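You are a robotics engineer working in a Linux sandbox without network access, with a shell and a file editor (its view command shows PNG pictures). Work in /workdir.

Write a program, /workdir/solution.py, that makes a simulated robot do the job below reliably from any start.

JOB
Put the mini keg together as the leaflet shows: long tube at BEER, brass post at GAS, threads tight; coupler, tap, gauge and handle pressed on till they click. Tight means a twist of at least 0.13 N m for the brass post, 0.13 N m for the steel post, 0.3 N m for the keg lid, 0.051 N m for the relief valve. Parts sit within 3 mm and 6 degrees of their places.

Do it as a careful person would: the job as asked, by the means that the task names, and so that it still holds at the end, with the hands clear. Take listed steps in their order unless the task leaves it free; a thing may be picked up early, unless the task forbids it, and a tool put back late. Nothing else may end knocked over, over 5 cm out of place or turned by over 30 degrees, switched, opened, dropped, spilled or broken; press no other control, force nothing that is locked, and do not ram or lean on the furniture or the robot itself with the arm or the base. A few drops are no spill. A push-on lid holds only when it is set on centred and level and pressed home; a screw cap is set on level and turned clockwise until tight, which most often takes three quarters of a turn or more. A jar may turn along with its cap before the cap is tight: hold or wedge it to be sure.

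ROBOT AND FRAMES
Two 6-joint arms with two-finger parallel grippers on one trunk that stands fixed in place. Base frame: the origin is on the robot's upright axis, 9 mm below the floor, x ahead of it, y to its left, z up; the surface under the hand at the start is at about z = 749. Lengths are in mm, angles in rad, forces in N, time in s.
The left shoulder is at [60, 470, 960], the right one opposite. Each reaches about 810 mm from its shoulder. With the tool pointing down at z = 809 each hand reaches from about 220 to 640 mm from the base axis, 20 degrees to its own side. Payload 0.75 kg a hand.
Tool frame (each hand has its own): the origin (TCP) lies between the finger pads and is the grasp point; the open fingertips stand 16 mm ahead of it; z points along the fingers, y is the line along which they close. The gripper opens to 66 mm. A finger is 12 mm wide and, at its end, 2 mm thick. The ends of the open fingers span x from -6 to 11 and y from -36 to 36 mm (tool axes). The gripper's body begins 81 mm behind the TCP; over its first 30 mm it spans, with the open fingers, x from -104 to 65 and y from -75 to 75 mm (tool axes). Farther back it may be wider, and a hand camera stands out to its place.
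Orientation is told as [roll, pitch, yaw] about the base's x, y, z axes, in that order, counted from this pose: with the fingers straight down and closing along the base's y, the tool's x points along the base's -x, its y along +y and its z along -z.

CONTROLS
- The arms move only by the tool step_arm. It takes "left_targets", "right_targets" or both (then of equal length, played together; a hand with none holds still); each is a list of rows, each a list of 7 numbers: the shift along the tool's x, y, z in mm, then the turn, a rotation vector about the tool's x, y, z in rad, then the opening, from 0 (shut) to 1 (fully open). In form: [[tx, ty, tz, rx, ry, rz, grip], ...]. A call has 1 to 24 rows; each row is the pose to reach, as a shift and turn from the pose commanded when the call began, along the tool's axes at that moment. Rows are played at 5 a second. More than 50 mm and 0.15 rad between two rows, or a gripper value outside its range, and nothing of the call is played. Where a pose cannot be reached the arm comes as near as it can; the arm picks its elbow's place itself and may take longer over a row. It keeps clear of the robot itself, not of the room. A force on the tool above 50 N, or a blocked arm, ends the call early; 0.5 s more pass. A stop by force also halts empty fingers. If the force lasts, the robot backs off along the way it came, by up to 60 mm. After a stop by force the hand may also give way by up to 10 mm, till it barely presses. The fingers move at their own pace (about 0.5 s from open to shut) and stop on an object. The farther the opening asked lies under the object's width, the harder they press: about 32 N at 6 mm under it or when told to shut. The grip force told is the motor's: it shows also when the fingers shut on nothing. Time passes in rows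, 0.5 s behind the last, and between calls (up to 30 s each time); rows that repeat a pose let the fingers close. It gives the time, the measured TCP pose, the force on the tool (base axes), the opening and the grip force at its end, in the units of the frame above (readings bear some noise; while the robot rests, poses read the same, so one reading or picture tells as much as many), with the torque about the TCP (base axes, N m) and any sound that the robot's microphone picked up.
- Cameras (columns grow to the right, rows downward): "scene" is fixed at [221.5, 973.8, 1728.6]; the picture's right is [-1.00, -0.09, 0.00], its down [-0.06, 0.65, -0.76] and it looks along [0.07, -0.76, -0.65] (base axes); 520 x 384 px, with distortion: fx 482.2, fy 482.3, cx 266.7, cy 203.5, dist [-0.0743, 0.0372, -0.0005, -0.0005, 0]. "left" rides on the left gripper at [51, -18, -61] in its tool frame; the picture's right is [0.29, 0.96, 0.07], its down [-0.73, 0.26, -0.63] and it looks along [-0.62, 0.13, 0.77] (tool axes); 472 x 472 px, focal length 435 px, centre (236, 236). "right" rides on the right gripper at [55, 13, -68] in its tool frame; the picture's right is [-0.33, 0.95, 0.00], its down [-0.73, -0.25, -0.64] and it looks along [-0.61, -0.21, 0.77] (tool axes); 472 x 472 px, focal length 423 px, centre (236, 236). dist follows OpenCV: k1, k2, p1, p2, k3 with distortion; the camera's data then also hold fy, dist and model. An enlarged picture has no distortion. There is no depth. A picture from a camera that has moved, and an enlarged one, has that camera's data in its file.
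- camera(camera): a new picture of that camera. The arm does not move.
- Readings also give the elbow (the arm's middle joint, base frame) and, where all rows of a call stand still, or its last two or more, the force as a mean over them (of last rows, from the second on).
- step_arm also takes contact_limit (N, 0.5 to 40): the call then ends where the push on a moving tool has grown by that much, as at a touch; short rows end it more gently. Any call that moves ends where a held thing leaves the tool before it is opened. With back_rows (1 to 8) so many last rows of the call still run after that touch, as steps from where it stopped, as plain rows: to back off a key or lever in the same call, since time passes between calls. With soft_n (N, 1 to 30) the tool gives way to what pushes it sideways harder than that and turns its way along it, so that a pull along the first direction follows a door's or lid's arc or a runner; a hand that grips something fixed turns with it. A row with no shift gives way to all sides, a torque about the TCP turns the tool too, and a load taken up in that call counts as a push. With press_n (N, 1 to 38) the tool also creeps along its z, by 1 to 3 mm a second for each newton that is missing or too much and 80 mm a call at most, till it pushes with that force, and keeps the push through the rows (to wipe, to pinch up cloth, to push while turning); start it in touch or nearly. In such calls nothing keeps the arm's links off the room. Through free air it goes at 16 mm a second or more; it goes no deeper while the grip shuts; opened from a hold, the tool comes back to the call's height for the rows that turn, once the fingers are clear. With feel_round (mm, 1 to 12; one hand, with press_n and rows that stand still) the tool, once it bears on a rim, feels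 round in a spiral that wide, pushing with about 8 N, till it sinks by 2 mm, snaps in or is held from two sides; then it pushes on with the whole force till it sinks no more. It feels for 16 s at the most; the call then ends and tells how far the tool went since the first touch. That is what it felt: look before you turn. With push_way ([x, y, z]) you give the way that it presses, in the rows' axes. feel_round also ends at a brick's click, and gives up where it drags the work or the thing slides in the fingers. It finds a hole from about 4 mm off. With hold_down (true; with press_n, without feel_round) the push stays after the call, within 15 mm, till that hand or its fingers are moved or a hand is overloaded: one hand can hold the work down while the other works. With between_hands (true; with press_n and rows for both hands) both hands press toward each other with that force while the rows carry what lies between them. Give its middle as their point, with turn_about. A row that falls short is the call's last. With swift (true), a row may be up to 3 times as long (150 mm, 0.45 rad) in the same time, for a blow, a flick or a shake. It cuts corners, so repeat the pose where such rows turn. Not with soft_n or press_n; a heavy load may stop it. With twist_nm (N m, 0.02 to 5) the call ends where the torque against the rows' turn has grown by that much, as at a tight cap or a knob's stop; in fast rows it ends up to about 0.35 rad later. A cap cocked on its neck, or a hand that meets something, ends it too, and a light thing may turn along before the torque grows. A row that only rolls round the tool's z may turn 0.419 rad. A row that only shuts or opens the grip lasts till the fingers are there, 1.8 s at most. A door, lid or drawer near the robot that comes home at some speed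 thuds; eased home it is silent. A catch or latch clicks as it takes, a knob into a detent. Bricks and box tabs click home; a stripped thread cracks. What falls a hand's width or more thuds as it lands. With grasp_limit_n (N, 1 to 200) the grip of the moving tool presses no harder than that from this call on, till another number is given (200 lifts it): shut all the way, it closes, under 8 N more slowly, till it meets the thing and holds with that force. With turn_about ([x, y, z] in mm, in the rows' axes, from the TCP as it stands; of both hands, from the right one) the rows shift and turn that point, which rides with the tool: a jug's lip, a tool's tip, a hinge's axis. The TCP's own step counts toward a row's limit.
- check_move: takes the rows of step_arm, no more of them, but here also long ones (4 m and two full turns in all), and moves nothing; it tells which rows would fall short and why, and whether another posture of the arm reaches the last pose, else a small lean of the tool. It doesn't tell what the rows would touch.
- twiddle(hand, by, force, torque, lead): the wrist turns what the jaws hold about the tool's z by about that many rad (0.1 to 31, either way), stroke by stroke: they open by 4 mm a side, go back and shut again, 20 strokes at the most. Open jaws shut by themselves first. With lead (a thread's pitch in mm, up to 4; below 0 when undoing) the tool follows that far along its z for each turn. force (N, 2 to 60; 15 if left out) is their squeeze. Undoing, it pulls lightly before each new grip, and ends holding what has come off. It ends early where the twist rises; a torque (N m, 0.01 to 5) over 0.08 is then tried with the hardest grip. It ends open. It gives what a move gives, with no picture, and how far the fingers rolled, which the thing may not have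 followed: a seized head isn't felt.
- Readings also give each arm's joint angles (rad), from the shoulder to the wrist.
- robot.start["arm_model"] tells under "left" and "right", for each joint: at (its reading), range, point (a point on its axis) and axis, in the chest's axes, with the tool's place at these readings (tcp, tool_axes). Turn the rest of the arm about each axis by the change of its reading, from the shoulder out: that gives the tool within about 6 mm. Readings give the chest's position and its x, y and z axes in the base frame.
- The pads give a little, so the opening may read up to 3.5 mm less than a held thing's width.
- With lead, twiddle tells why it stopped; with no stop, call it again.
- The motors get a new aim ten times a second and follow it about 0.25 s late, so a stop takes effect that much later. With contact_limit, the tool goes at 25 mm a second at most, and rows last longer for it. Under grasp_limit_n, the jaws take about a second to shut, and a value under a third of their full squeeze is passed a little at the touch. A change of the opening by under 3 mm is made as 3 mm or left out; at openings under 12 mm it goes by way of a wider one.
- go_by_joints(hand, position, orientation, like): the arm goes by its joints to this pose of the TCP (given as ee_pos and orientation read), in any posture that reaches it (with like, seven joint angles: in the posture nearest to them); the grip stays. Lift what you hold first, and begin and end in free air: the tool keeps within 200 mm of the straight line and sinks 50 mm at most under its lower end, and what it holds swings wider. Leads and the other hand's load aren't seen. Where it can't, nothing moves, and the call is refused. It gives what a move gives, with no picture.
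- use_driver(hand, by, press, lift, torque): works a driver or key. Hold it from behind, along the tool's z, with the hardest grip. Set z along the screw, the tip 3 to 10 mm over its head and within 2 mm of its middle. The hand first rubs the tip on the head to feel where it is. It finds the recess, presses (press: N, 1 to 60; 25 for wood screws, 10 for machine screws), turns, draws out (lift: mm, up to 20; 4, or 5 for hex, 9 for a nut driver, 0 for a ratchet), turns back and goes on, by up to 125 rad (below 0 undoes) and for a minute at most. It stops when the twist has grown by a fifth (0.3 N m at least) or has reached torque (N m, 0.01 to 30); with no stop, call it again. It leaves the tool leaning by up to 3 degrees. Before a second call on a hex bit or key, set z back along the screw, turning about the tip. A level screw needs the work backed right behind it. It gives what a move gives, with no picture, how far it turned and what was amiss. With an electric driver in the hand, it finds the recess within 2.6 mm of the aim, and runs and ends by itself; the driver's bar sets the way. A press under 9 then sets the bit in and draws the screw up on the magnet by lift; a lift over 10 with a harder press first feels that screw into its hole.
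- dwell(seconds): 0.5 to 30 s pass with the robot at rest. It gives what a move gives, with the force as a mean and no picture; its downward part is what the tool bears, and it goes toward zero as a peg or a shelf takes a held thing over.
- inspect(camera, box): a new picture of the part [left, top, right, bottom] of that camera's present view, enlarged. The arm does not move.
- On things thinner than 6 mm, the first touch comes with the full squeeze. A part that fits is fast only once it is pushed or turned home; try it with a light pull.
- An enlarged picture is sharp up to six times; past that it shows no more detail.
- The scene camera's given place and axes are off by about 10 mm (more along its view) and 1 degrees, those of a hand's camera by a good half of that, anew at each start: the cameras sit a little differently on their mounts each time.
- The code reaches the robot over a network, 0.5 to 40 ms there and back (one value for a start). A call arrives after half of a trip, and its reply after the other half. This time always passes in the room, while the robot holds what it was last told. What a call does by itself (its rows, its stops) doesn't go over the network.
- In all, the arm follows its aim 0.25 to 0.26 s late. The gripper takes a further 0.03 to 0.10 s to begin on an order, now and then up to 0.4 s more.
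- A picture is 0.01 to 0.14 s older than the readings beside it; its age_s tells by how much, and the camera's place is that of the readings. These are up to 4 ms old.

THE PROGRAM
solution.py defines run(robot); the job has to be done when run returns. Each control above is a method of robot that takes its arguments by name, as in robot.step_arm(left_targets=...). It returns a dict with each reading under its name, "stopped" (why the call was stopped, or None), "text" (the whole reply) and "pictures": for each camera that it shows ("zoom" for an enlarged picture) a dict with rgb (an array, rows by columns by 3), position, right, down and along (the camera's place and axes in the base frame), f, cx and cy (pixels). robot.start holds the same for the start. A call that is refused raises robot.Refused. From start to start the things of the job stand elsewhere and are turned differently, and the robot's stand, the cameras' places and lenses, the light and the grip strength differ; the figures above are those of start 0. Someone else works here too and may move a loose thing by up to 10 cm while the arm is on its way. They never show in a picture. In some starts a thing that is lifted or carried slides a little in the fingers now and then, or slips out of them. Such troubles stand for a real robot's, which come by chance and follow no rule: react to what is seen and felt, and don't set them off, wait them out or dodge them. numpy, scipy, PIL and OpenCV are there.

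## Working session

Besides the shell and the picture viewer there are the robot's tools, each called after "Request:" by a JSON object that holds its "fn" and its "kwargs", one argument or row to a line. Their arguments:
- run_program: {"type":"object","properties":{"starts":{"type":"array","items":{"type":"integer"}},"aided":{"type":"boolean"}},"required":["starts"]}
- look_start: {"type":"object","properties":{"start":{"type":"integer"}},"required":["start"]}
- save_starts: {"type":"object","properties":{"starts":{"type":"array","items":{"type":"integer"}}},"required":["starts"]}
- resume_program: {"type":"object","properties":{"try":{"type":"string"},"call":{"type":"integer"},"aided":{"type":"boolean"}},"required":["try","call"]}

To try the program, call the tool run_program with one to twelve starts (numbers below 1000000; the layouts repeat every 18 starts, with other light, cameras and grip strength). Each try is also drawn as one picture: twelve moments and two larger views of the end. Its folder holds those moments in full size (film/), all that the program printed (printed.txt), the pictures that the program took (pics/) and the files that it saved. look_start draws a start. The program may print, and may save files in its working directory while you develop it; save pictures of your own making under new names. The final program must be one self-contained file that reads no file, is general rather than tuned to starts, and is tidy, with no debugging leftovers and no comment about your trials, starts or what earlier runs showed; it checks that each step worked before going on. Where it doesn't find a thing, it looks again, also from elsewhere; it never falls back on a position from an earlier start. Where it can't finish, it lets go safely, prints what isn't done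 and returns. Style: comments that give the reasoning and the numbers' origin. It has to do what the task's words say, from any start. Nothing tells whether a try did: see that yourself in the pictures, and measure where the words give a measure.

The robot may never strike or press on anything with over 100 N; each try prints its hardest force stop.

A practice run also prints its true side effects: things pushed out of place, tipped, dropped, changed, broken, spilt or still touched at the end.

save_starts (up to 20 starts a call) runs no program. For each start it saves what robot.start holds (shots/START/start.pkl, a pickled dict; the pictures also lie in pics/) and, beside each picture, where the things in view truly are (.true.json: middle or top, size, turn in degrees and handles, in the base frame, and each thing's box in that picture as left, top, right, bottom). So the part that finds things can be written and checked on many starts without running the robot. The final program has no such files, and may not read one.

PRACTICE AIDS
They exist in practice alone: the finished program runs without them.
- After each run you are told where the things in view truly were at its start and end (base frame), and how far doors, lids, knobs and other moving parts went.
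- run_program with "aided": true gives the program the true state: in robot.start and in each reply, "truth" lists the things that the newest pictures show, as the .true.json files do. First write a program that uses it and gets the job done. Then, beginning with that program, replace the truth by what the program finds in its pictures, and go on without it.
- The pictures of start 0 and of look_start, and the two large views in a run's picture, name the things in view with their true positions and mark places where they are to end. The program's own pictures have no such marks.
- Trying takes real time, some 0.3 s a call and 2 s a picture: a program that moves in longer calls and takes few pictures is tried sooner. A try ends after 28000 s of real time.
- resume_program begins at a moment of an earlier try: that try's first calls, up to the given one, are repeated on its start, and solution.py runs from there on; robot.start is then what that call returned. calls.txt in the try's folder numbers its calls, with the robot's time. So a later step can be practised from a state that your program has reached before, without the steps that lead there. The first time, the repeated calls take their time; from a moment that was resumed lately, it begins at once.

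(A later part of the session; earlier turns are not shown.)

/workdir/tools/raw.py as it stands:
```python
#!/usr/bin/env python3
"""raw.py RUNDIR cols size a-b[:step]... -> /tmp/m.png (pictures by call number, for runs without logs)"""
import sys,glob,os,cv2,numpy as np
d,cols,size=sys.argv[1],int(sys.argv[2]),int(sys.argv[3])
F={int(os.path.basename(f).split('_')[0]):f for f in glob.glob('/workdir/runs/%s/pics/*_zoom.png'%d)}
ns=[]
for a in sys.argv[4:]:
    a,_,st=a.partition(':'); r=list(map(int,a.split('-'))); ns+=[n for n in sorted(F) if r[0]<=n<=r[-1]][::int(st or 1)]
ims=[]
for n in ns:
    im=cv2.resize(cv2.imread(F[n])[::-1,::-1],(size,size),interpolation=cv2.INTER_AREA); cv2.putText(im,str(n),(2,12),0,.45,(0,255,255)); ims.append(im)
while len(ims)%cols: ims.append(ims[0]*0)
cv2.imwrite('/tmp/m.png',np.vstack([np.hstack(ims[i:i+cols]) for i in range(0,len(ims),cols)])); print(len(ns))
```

View /tmp/m.png

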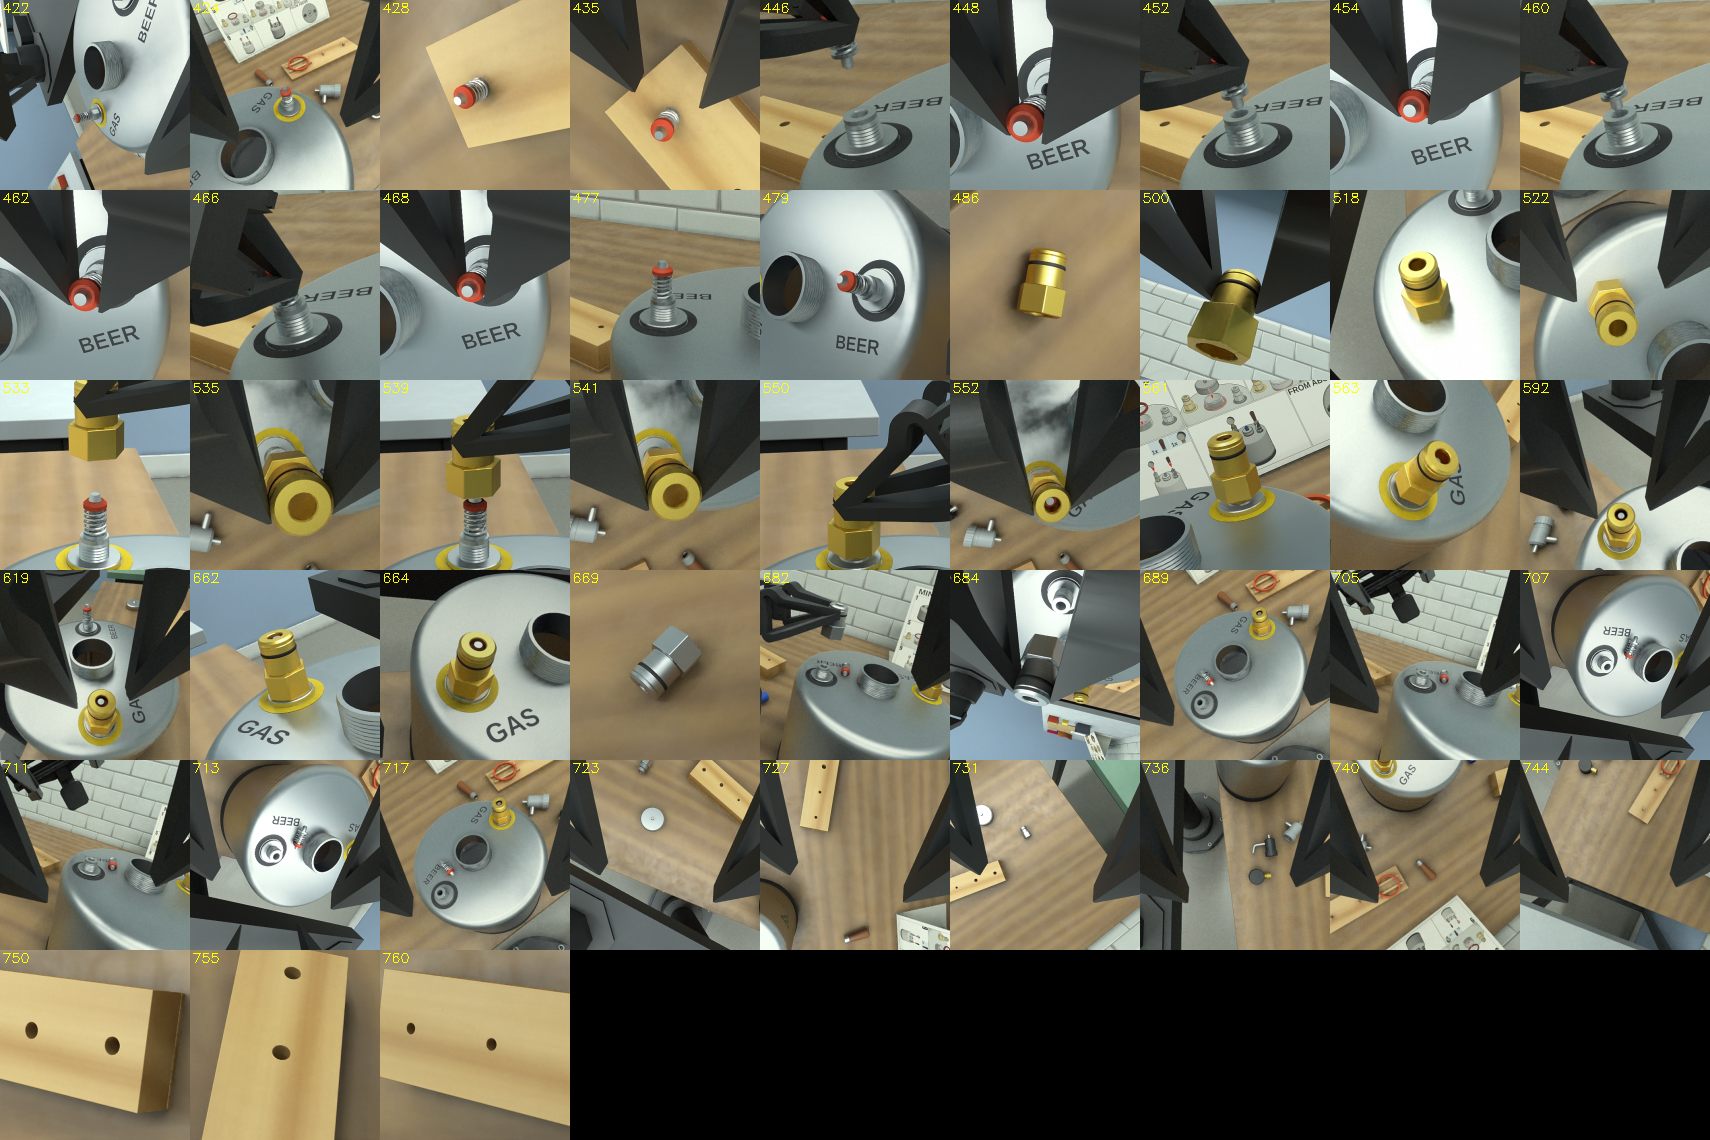

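```bash
cd /workdir; python3 tools/raw.py 054_start86 4 400 661 663 667 671 682-685; cp /tmp/m.png /tmp/m1.png; sed -n 655,686p runs/054_start86/calls.txt | tr '\n' ';'; python3 tools/raw.py 054_start84 9 190 520-900:2
```

```text
8
655 1012.2 s inspect;656 1012.3 s inspect;657 1012.3 s inspect;658 1014.1 s step_arm;659 1015.3 s step_arm;660 1015.4 s inspect;661 1015.4 s inspect;662 1015.5 s inspect;663 1015.5 s inspect;664 1019.3 s step_arm;665 1022.5 s step_arm;666 1022.6 s inspect;667 1026.1 s step_arm;668 1029.5 s step_arm;669 1029.5 s inspect;670 1031.5 s step_arm;671 1031.5 s inspect;672 1033.9 s step_arm;673 1034.0 s inspect;674 1036.8 s step_arm;675 1036.8 s inspect;676 1039.2 s step_arm;677 1039.3 s inspect;678 1041.5 s step_arm;679 1041.5 s inspect;680 1046.1 s step_arm;681 1049.1 s step_arm;682 1049.1 s inspect;683 1051.9 s step_arm;684 1052.0 s inspect;685 1054.8 s step_arm;686 1054.8 s inspect;59
```

View /tmp/m1.png

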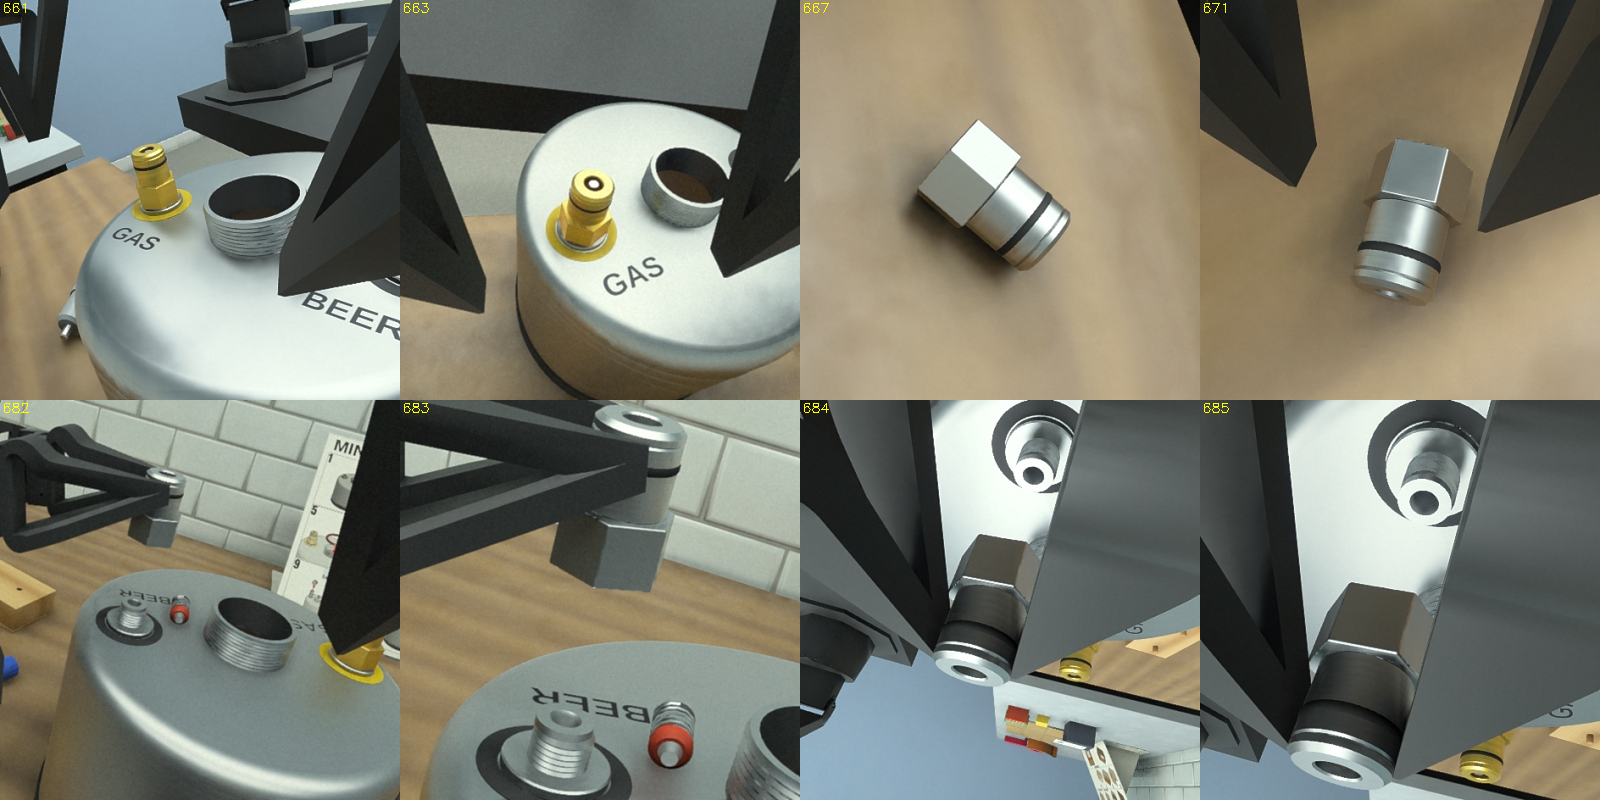

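View /tmp/m.png

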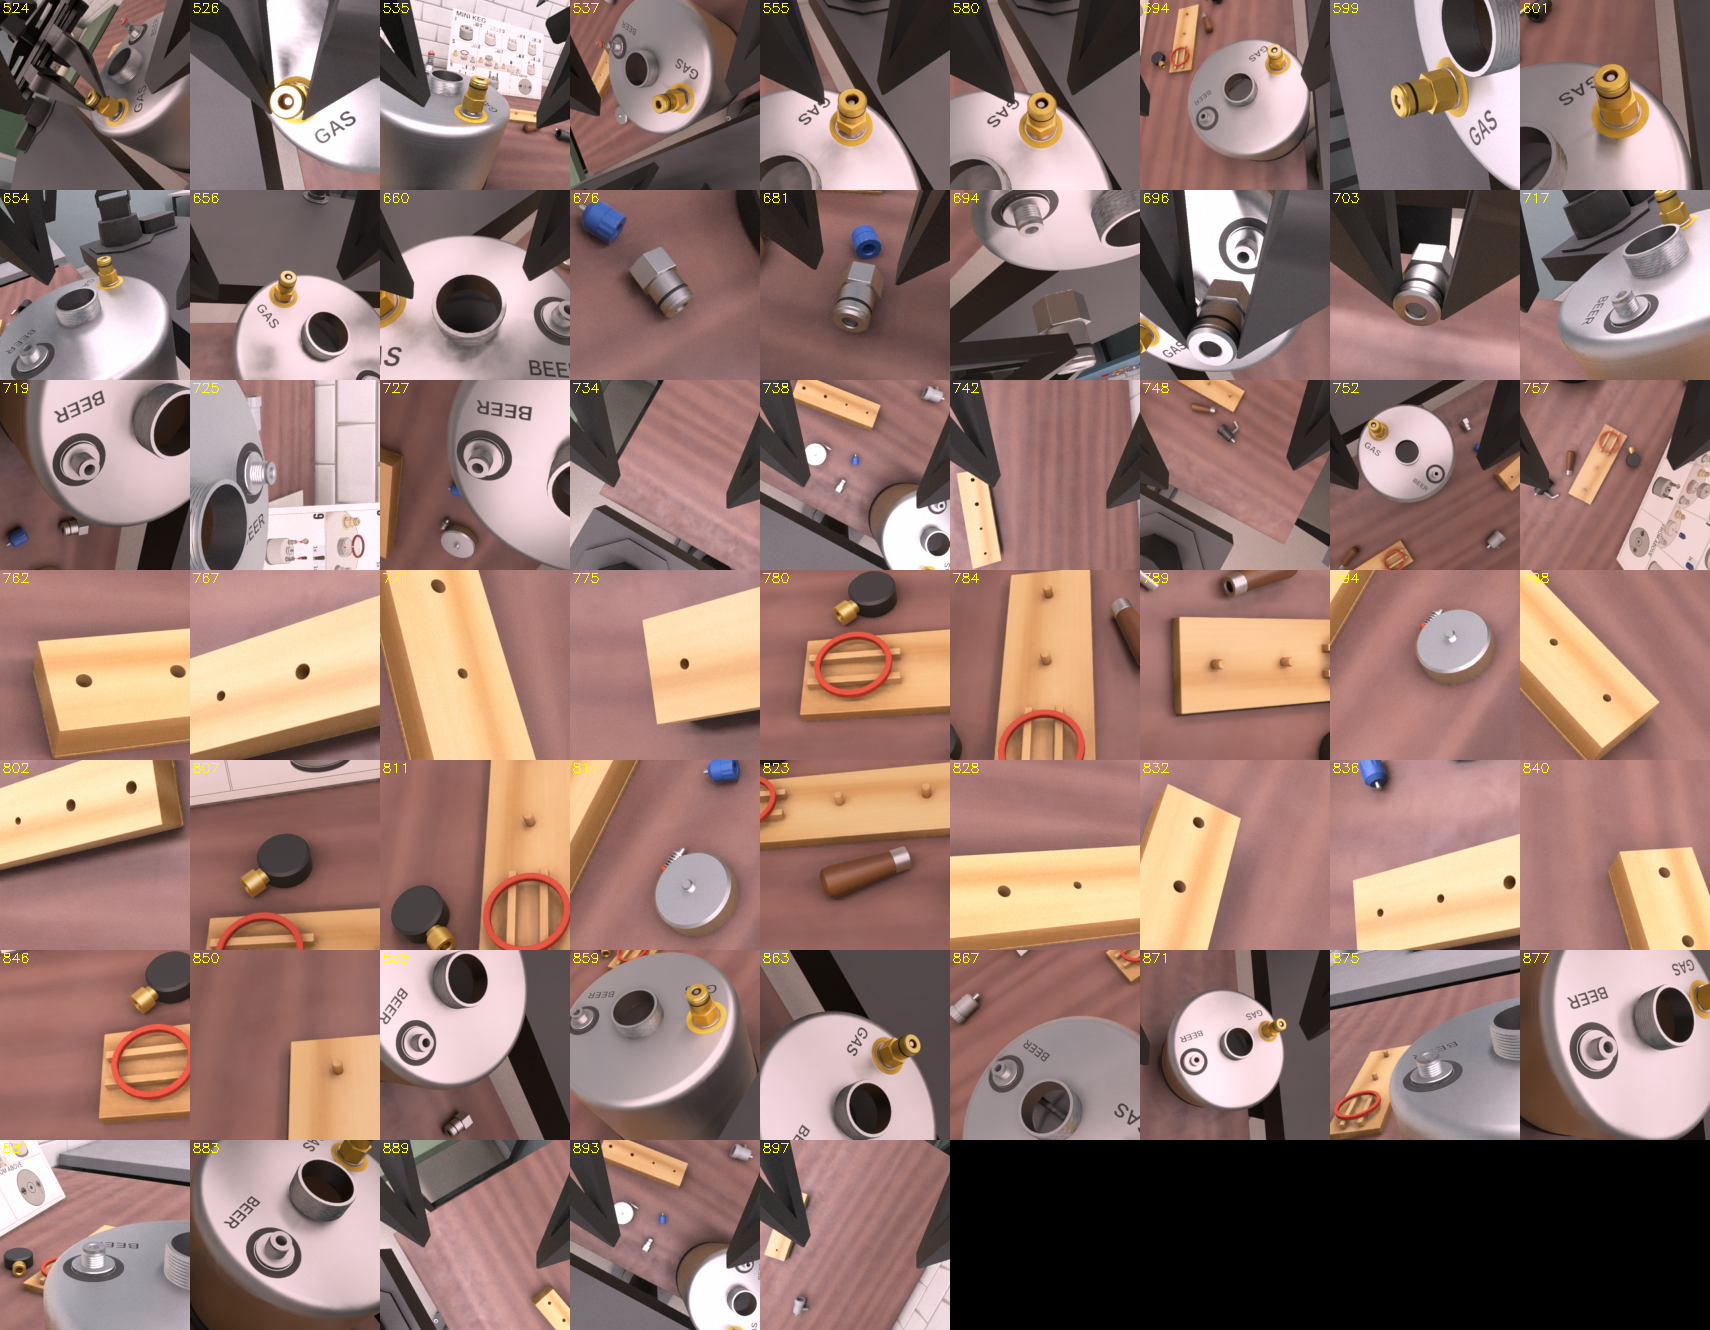

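```bash
cd /workdir; python3 tools/raw.py 054_start87 6 280 1380-1420; cp /tmp/m.png /tmp/m1.png;  python3 tools/raw.py 054_start84 4 400 537 555-601; sed -n 560,600p runs/054_start84/calls.txt | tr '\n' ';'; ls runs/054_start84/pics | grep -v zoom | tr '\n' ' '
```

```text
7
10
560 890.5 s go_by_joints;561 892.5 s step_arm;562 893.2 s go_by_joints;563 898.9 s step_arm;564 899.6 s go_by_joints;565 900.5 s step_arm;566 902.0 s step_arm;567 902.0 s inspect;568 903.3 s step_arm;569 907.0 s go_by_joints;570 907.7 s go_by_joints;571 908.5 s go_by_joints;572 909.2 s go_by_joints;573 910.3 s step_arm;574 911.0 s go_by_joints;575 911.7 s go_by_joints;576 912.5 s go_by_joints;577 913.2 s go_by_joints;578 913.9 s go_by_joints;579 914.6 s go_by_joints;580 915.3 s go_by_joints;581 916.0 s go_by_joints;582 916.8 s go_by_joints;583 917.5 s go_by_joints;584 918.2 s go_by_joints;585 918.9 s go_by_joints;586 919.6 s go_by_joints;587 920.4 s go_by_joints;588 921.1 s go_by_joints;589 921.8 s go_by_joints;590 922.5 s go_by_joints;591 923.2 s go_by_joints;592 924.0 s go_by_joints;593 924.7 s go_by_joints;594 925.4 s go_by_joints;595 926.1 s go_by_joints;596 926.8 s go_by_joints;597 927.6 s go_by_joints;598 928.5 s step_arm;599 930.0 s step_arm;600 931.8 s step_arm;000_left.json 000_left.png 000_right.json 000_right.png 000_scene.json 000_scene.png 001_left.json 001_left.png 002_right.json 002_right.png 
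```

View /tmp/m1.png

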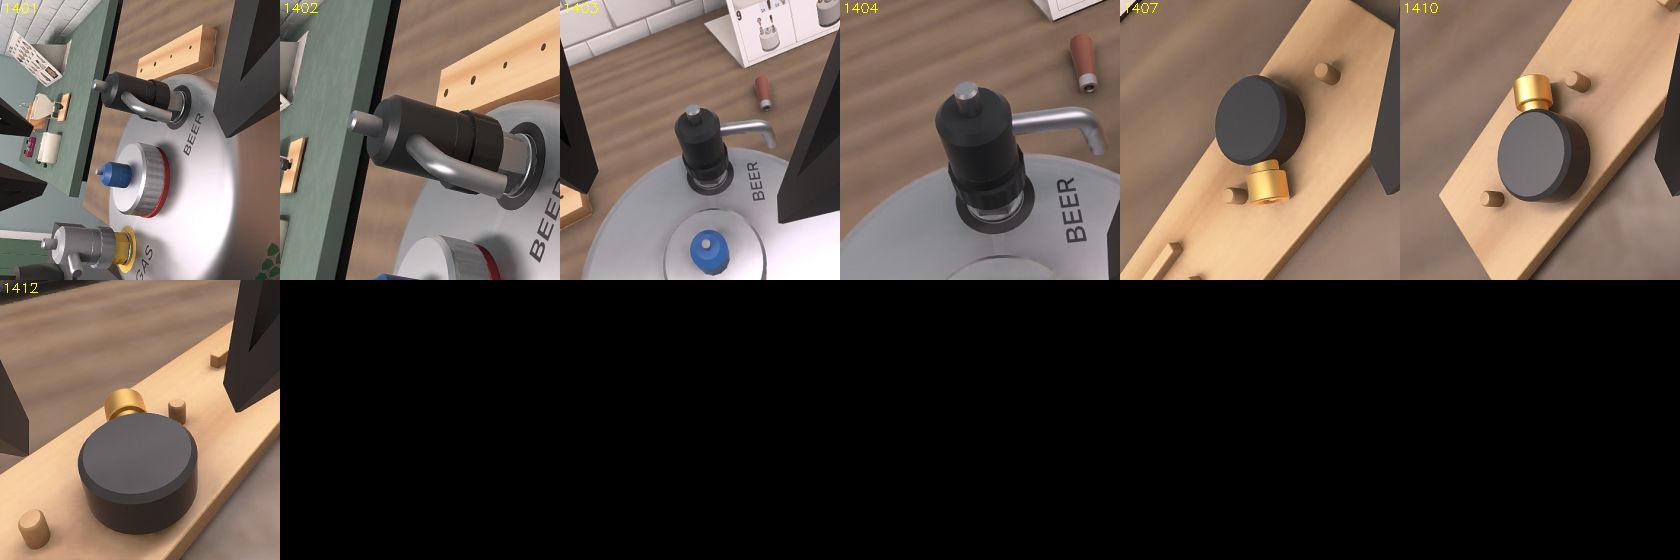

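View /tmp/m.png

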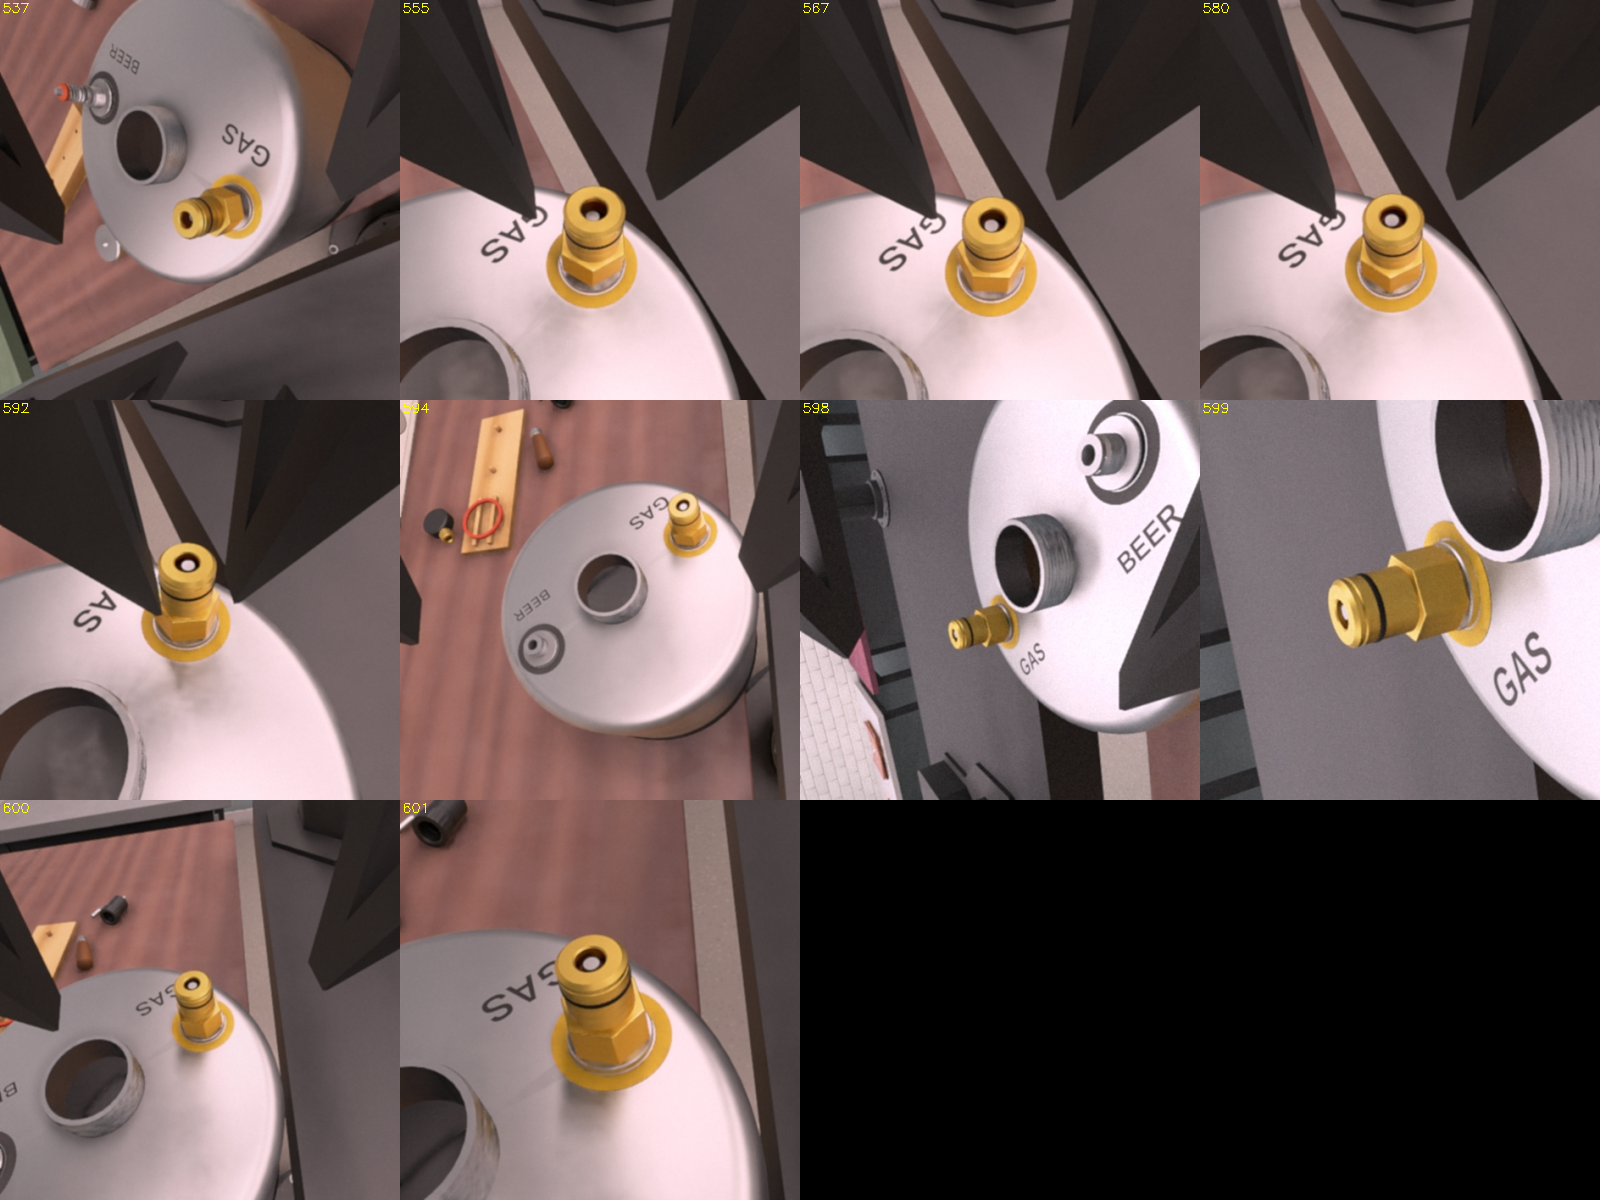

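```bash
cd /workdir; python3 - <<'E'
import glob,os
for d,ps in (('054_start84',(580,594)),('054_start86',(619,685))):
    F=sorted(int(os.path.basename(f).split('_')[0]) for f in glob.glob('runs/%s/pics/*_zoom.png'%d))
    L=[l.split() for l in open('runs/%s/calls.txt'%d)]
    ins=[int(l[0]) for l in L if l[3]=='inspect']; M=dict(zip(F,ins)); print(len(F),len(ins))
    a,b=M[ps[0]],M[ps[1]]
    print(' '.join('%s:%s%.1f'%(L[i][0],L[i][3][0],float(L[i][1])-float(L[i-1][1])) for i in range(a-14,b)))
E
python3 tools/raw.py 054_start87 6 280 1440-1530; python3 - <<'E'
import pickle,glob
# calls that should open the fingers but did not
for d in sorted(glob.glob('/workdir/runs/05[0123]_start*')+glob.glob('/workdir/runs/04[47]_start*')):
    C=pickle.load(open(d+'/calls.pkl','rb'))[0]
    for i,(n,name,a,r) in enumerate(C):
        if name=='step_arm':
            s='left' if 'left_targets' in a else 'right'; g=a[s+'_targets'][-1][6]*66
            if r[s+'_grip_width']<g-3.2: print(d[-11:],n,len(a[s+'_targets']),round(g,1),r[s+'_grip_width'],r[s+'_grasp_force'],r['stopped'],[C[i+k][3].get(s+'_grip_width') for k in (-1,1,2)])
E
```

```text
689 689
517:s1.5 518:i0.0 519:s1.0 520:g4.9 521:g0.8 522:g0.8 523:g0.7 524:s1.9 525:g0.7 526:s4.7 527:g0.8 528:s1.1 529:s1.5 530:i0.0 531:s1.0 532:g4.9 533:g0.8 534:g0.8 535:g0.7 536:s1.9 537:g0.7 538:s6.9 539:g1.3 540:s1.1 541:s1.5 542:i0.0 543:s3.9 544:i0.0
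282 282
557:s1.1 558:g4.9 559:g0.8 560:g0.8 561:g0.8 562:g0.8 563:g0.8 564:s2.0 565:g0.7 566:s2.1 567:g0.7 568:s1.2 569:s1.5 570:i0.1 571:s1.1 572:g2.0 573:g0.8 574:g0.8 575:g0.7 576:s1.2 577:g0.8 578:g0.7 579:g0.8 580:g0.8 581:g0.7 582:g0.8 583:g0.7 584:g0.8 585:g0.7 586:g0.8 587:g0.8 588:g0.7 589:g0.8 590:g0.8 591:g0.7 592:g0.8 593:g0.7 594:g0.8 595:g0.7 596:g0.8 597:g0.8 598:g0.8 599:g0.7 600:g0.8 601:g0.7 602:g0.8 603:g0.7 604:g0.8 605:g0.8 606:g0.7 607:s1.0 608:s1.6 609:s1.4 610:s4.4 611:i0.1 612:i0.0 613:i0.1 614:i0.0 615:s6.3 616:s2.8 617:i0.0 618:s4.0 619:i0.1 620:s3.2 621:i0.0 622:g1.0 623:g0.8 624:g0.8 625:g0.7 626:s1.2 627:s1.8 628:s5.4 629:s1.7 630:s4.3 631:i0.0 632:i0.0 633:i0.1 634:i0.0
41
051_start65 1014 2 42.5 35.1 0.1 None [3.5, 25.0, 25.0]
051_start66 845 2 43.2 35.3 0.3 None [4.5, 28.3, 28.3]
```

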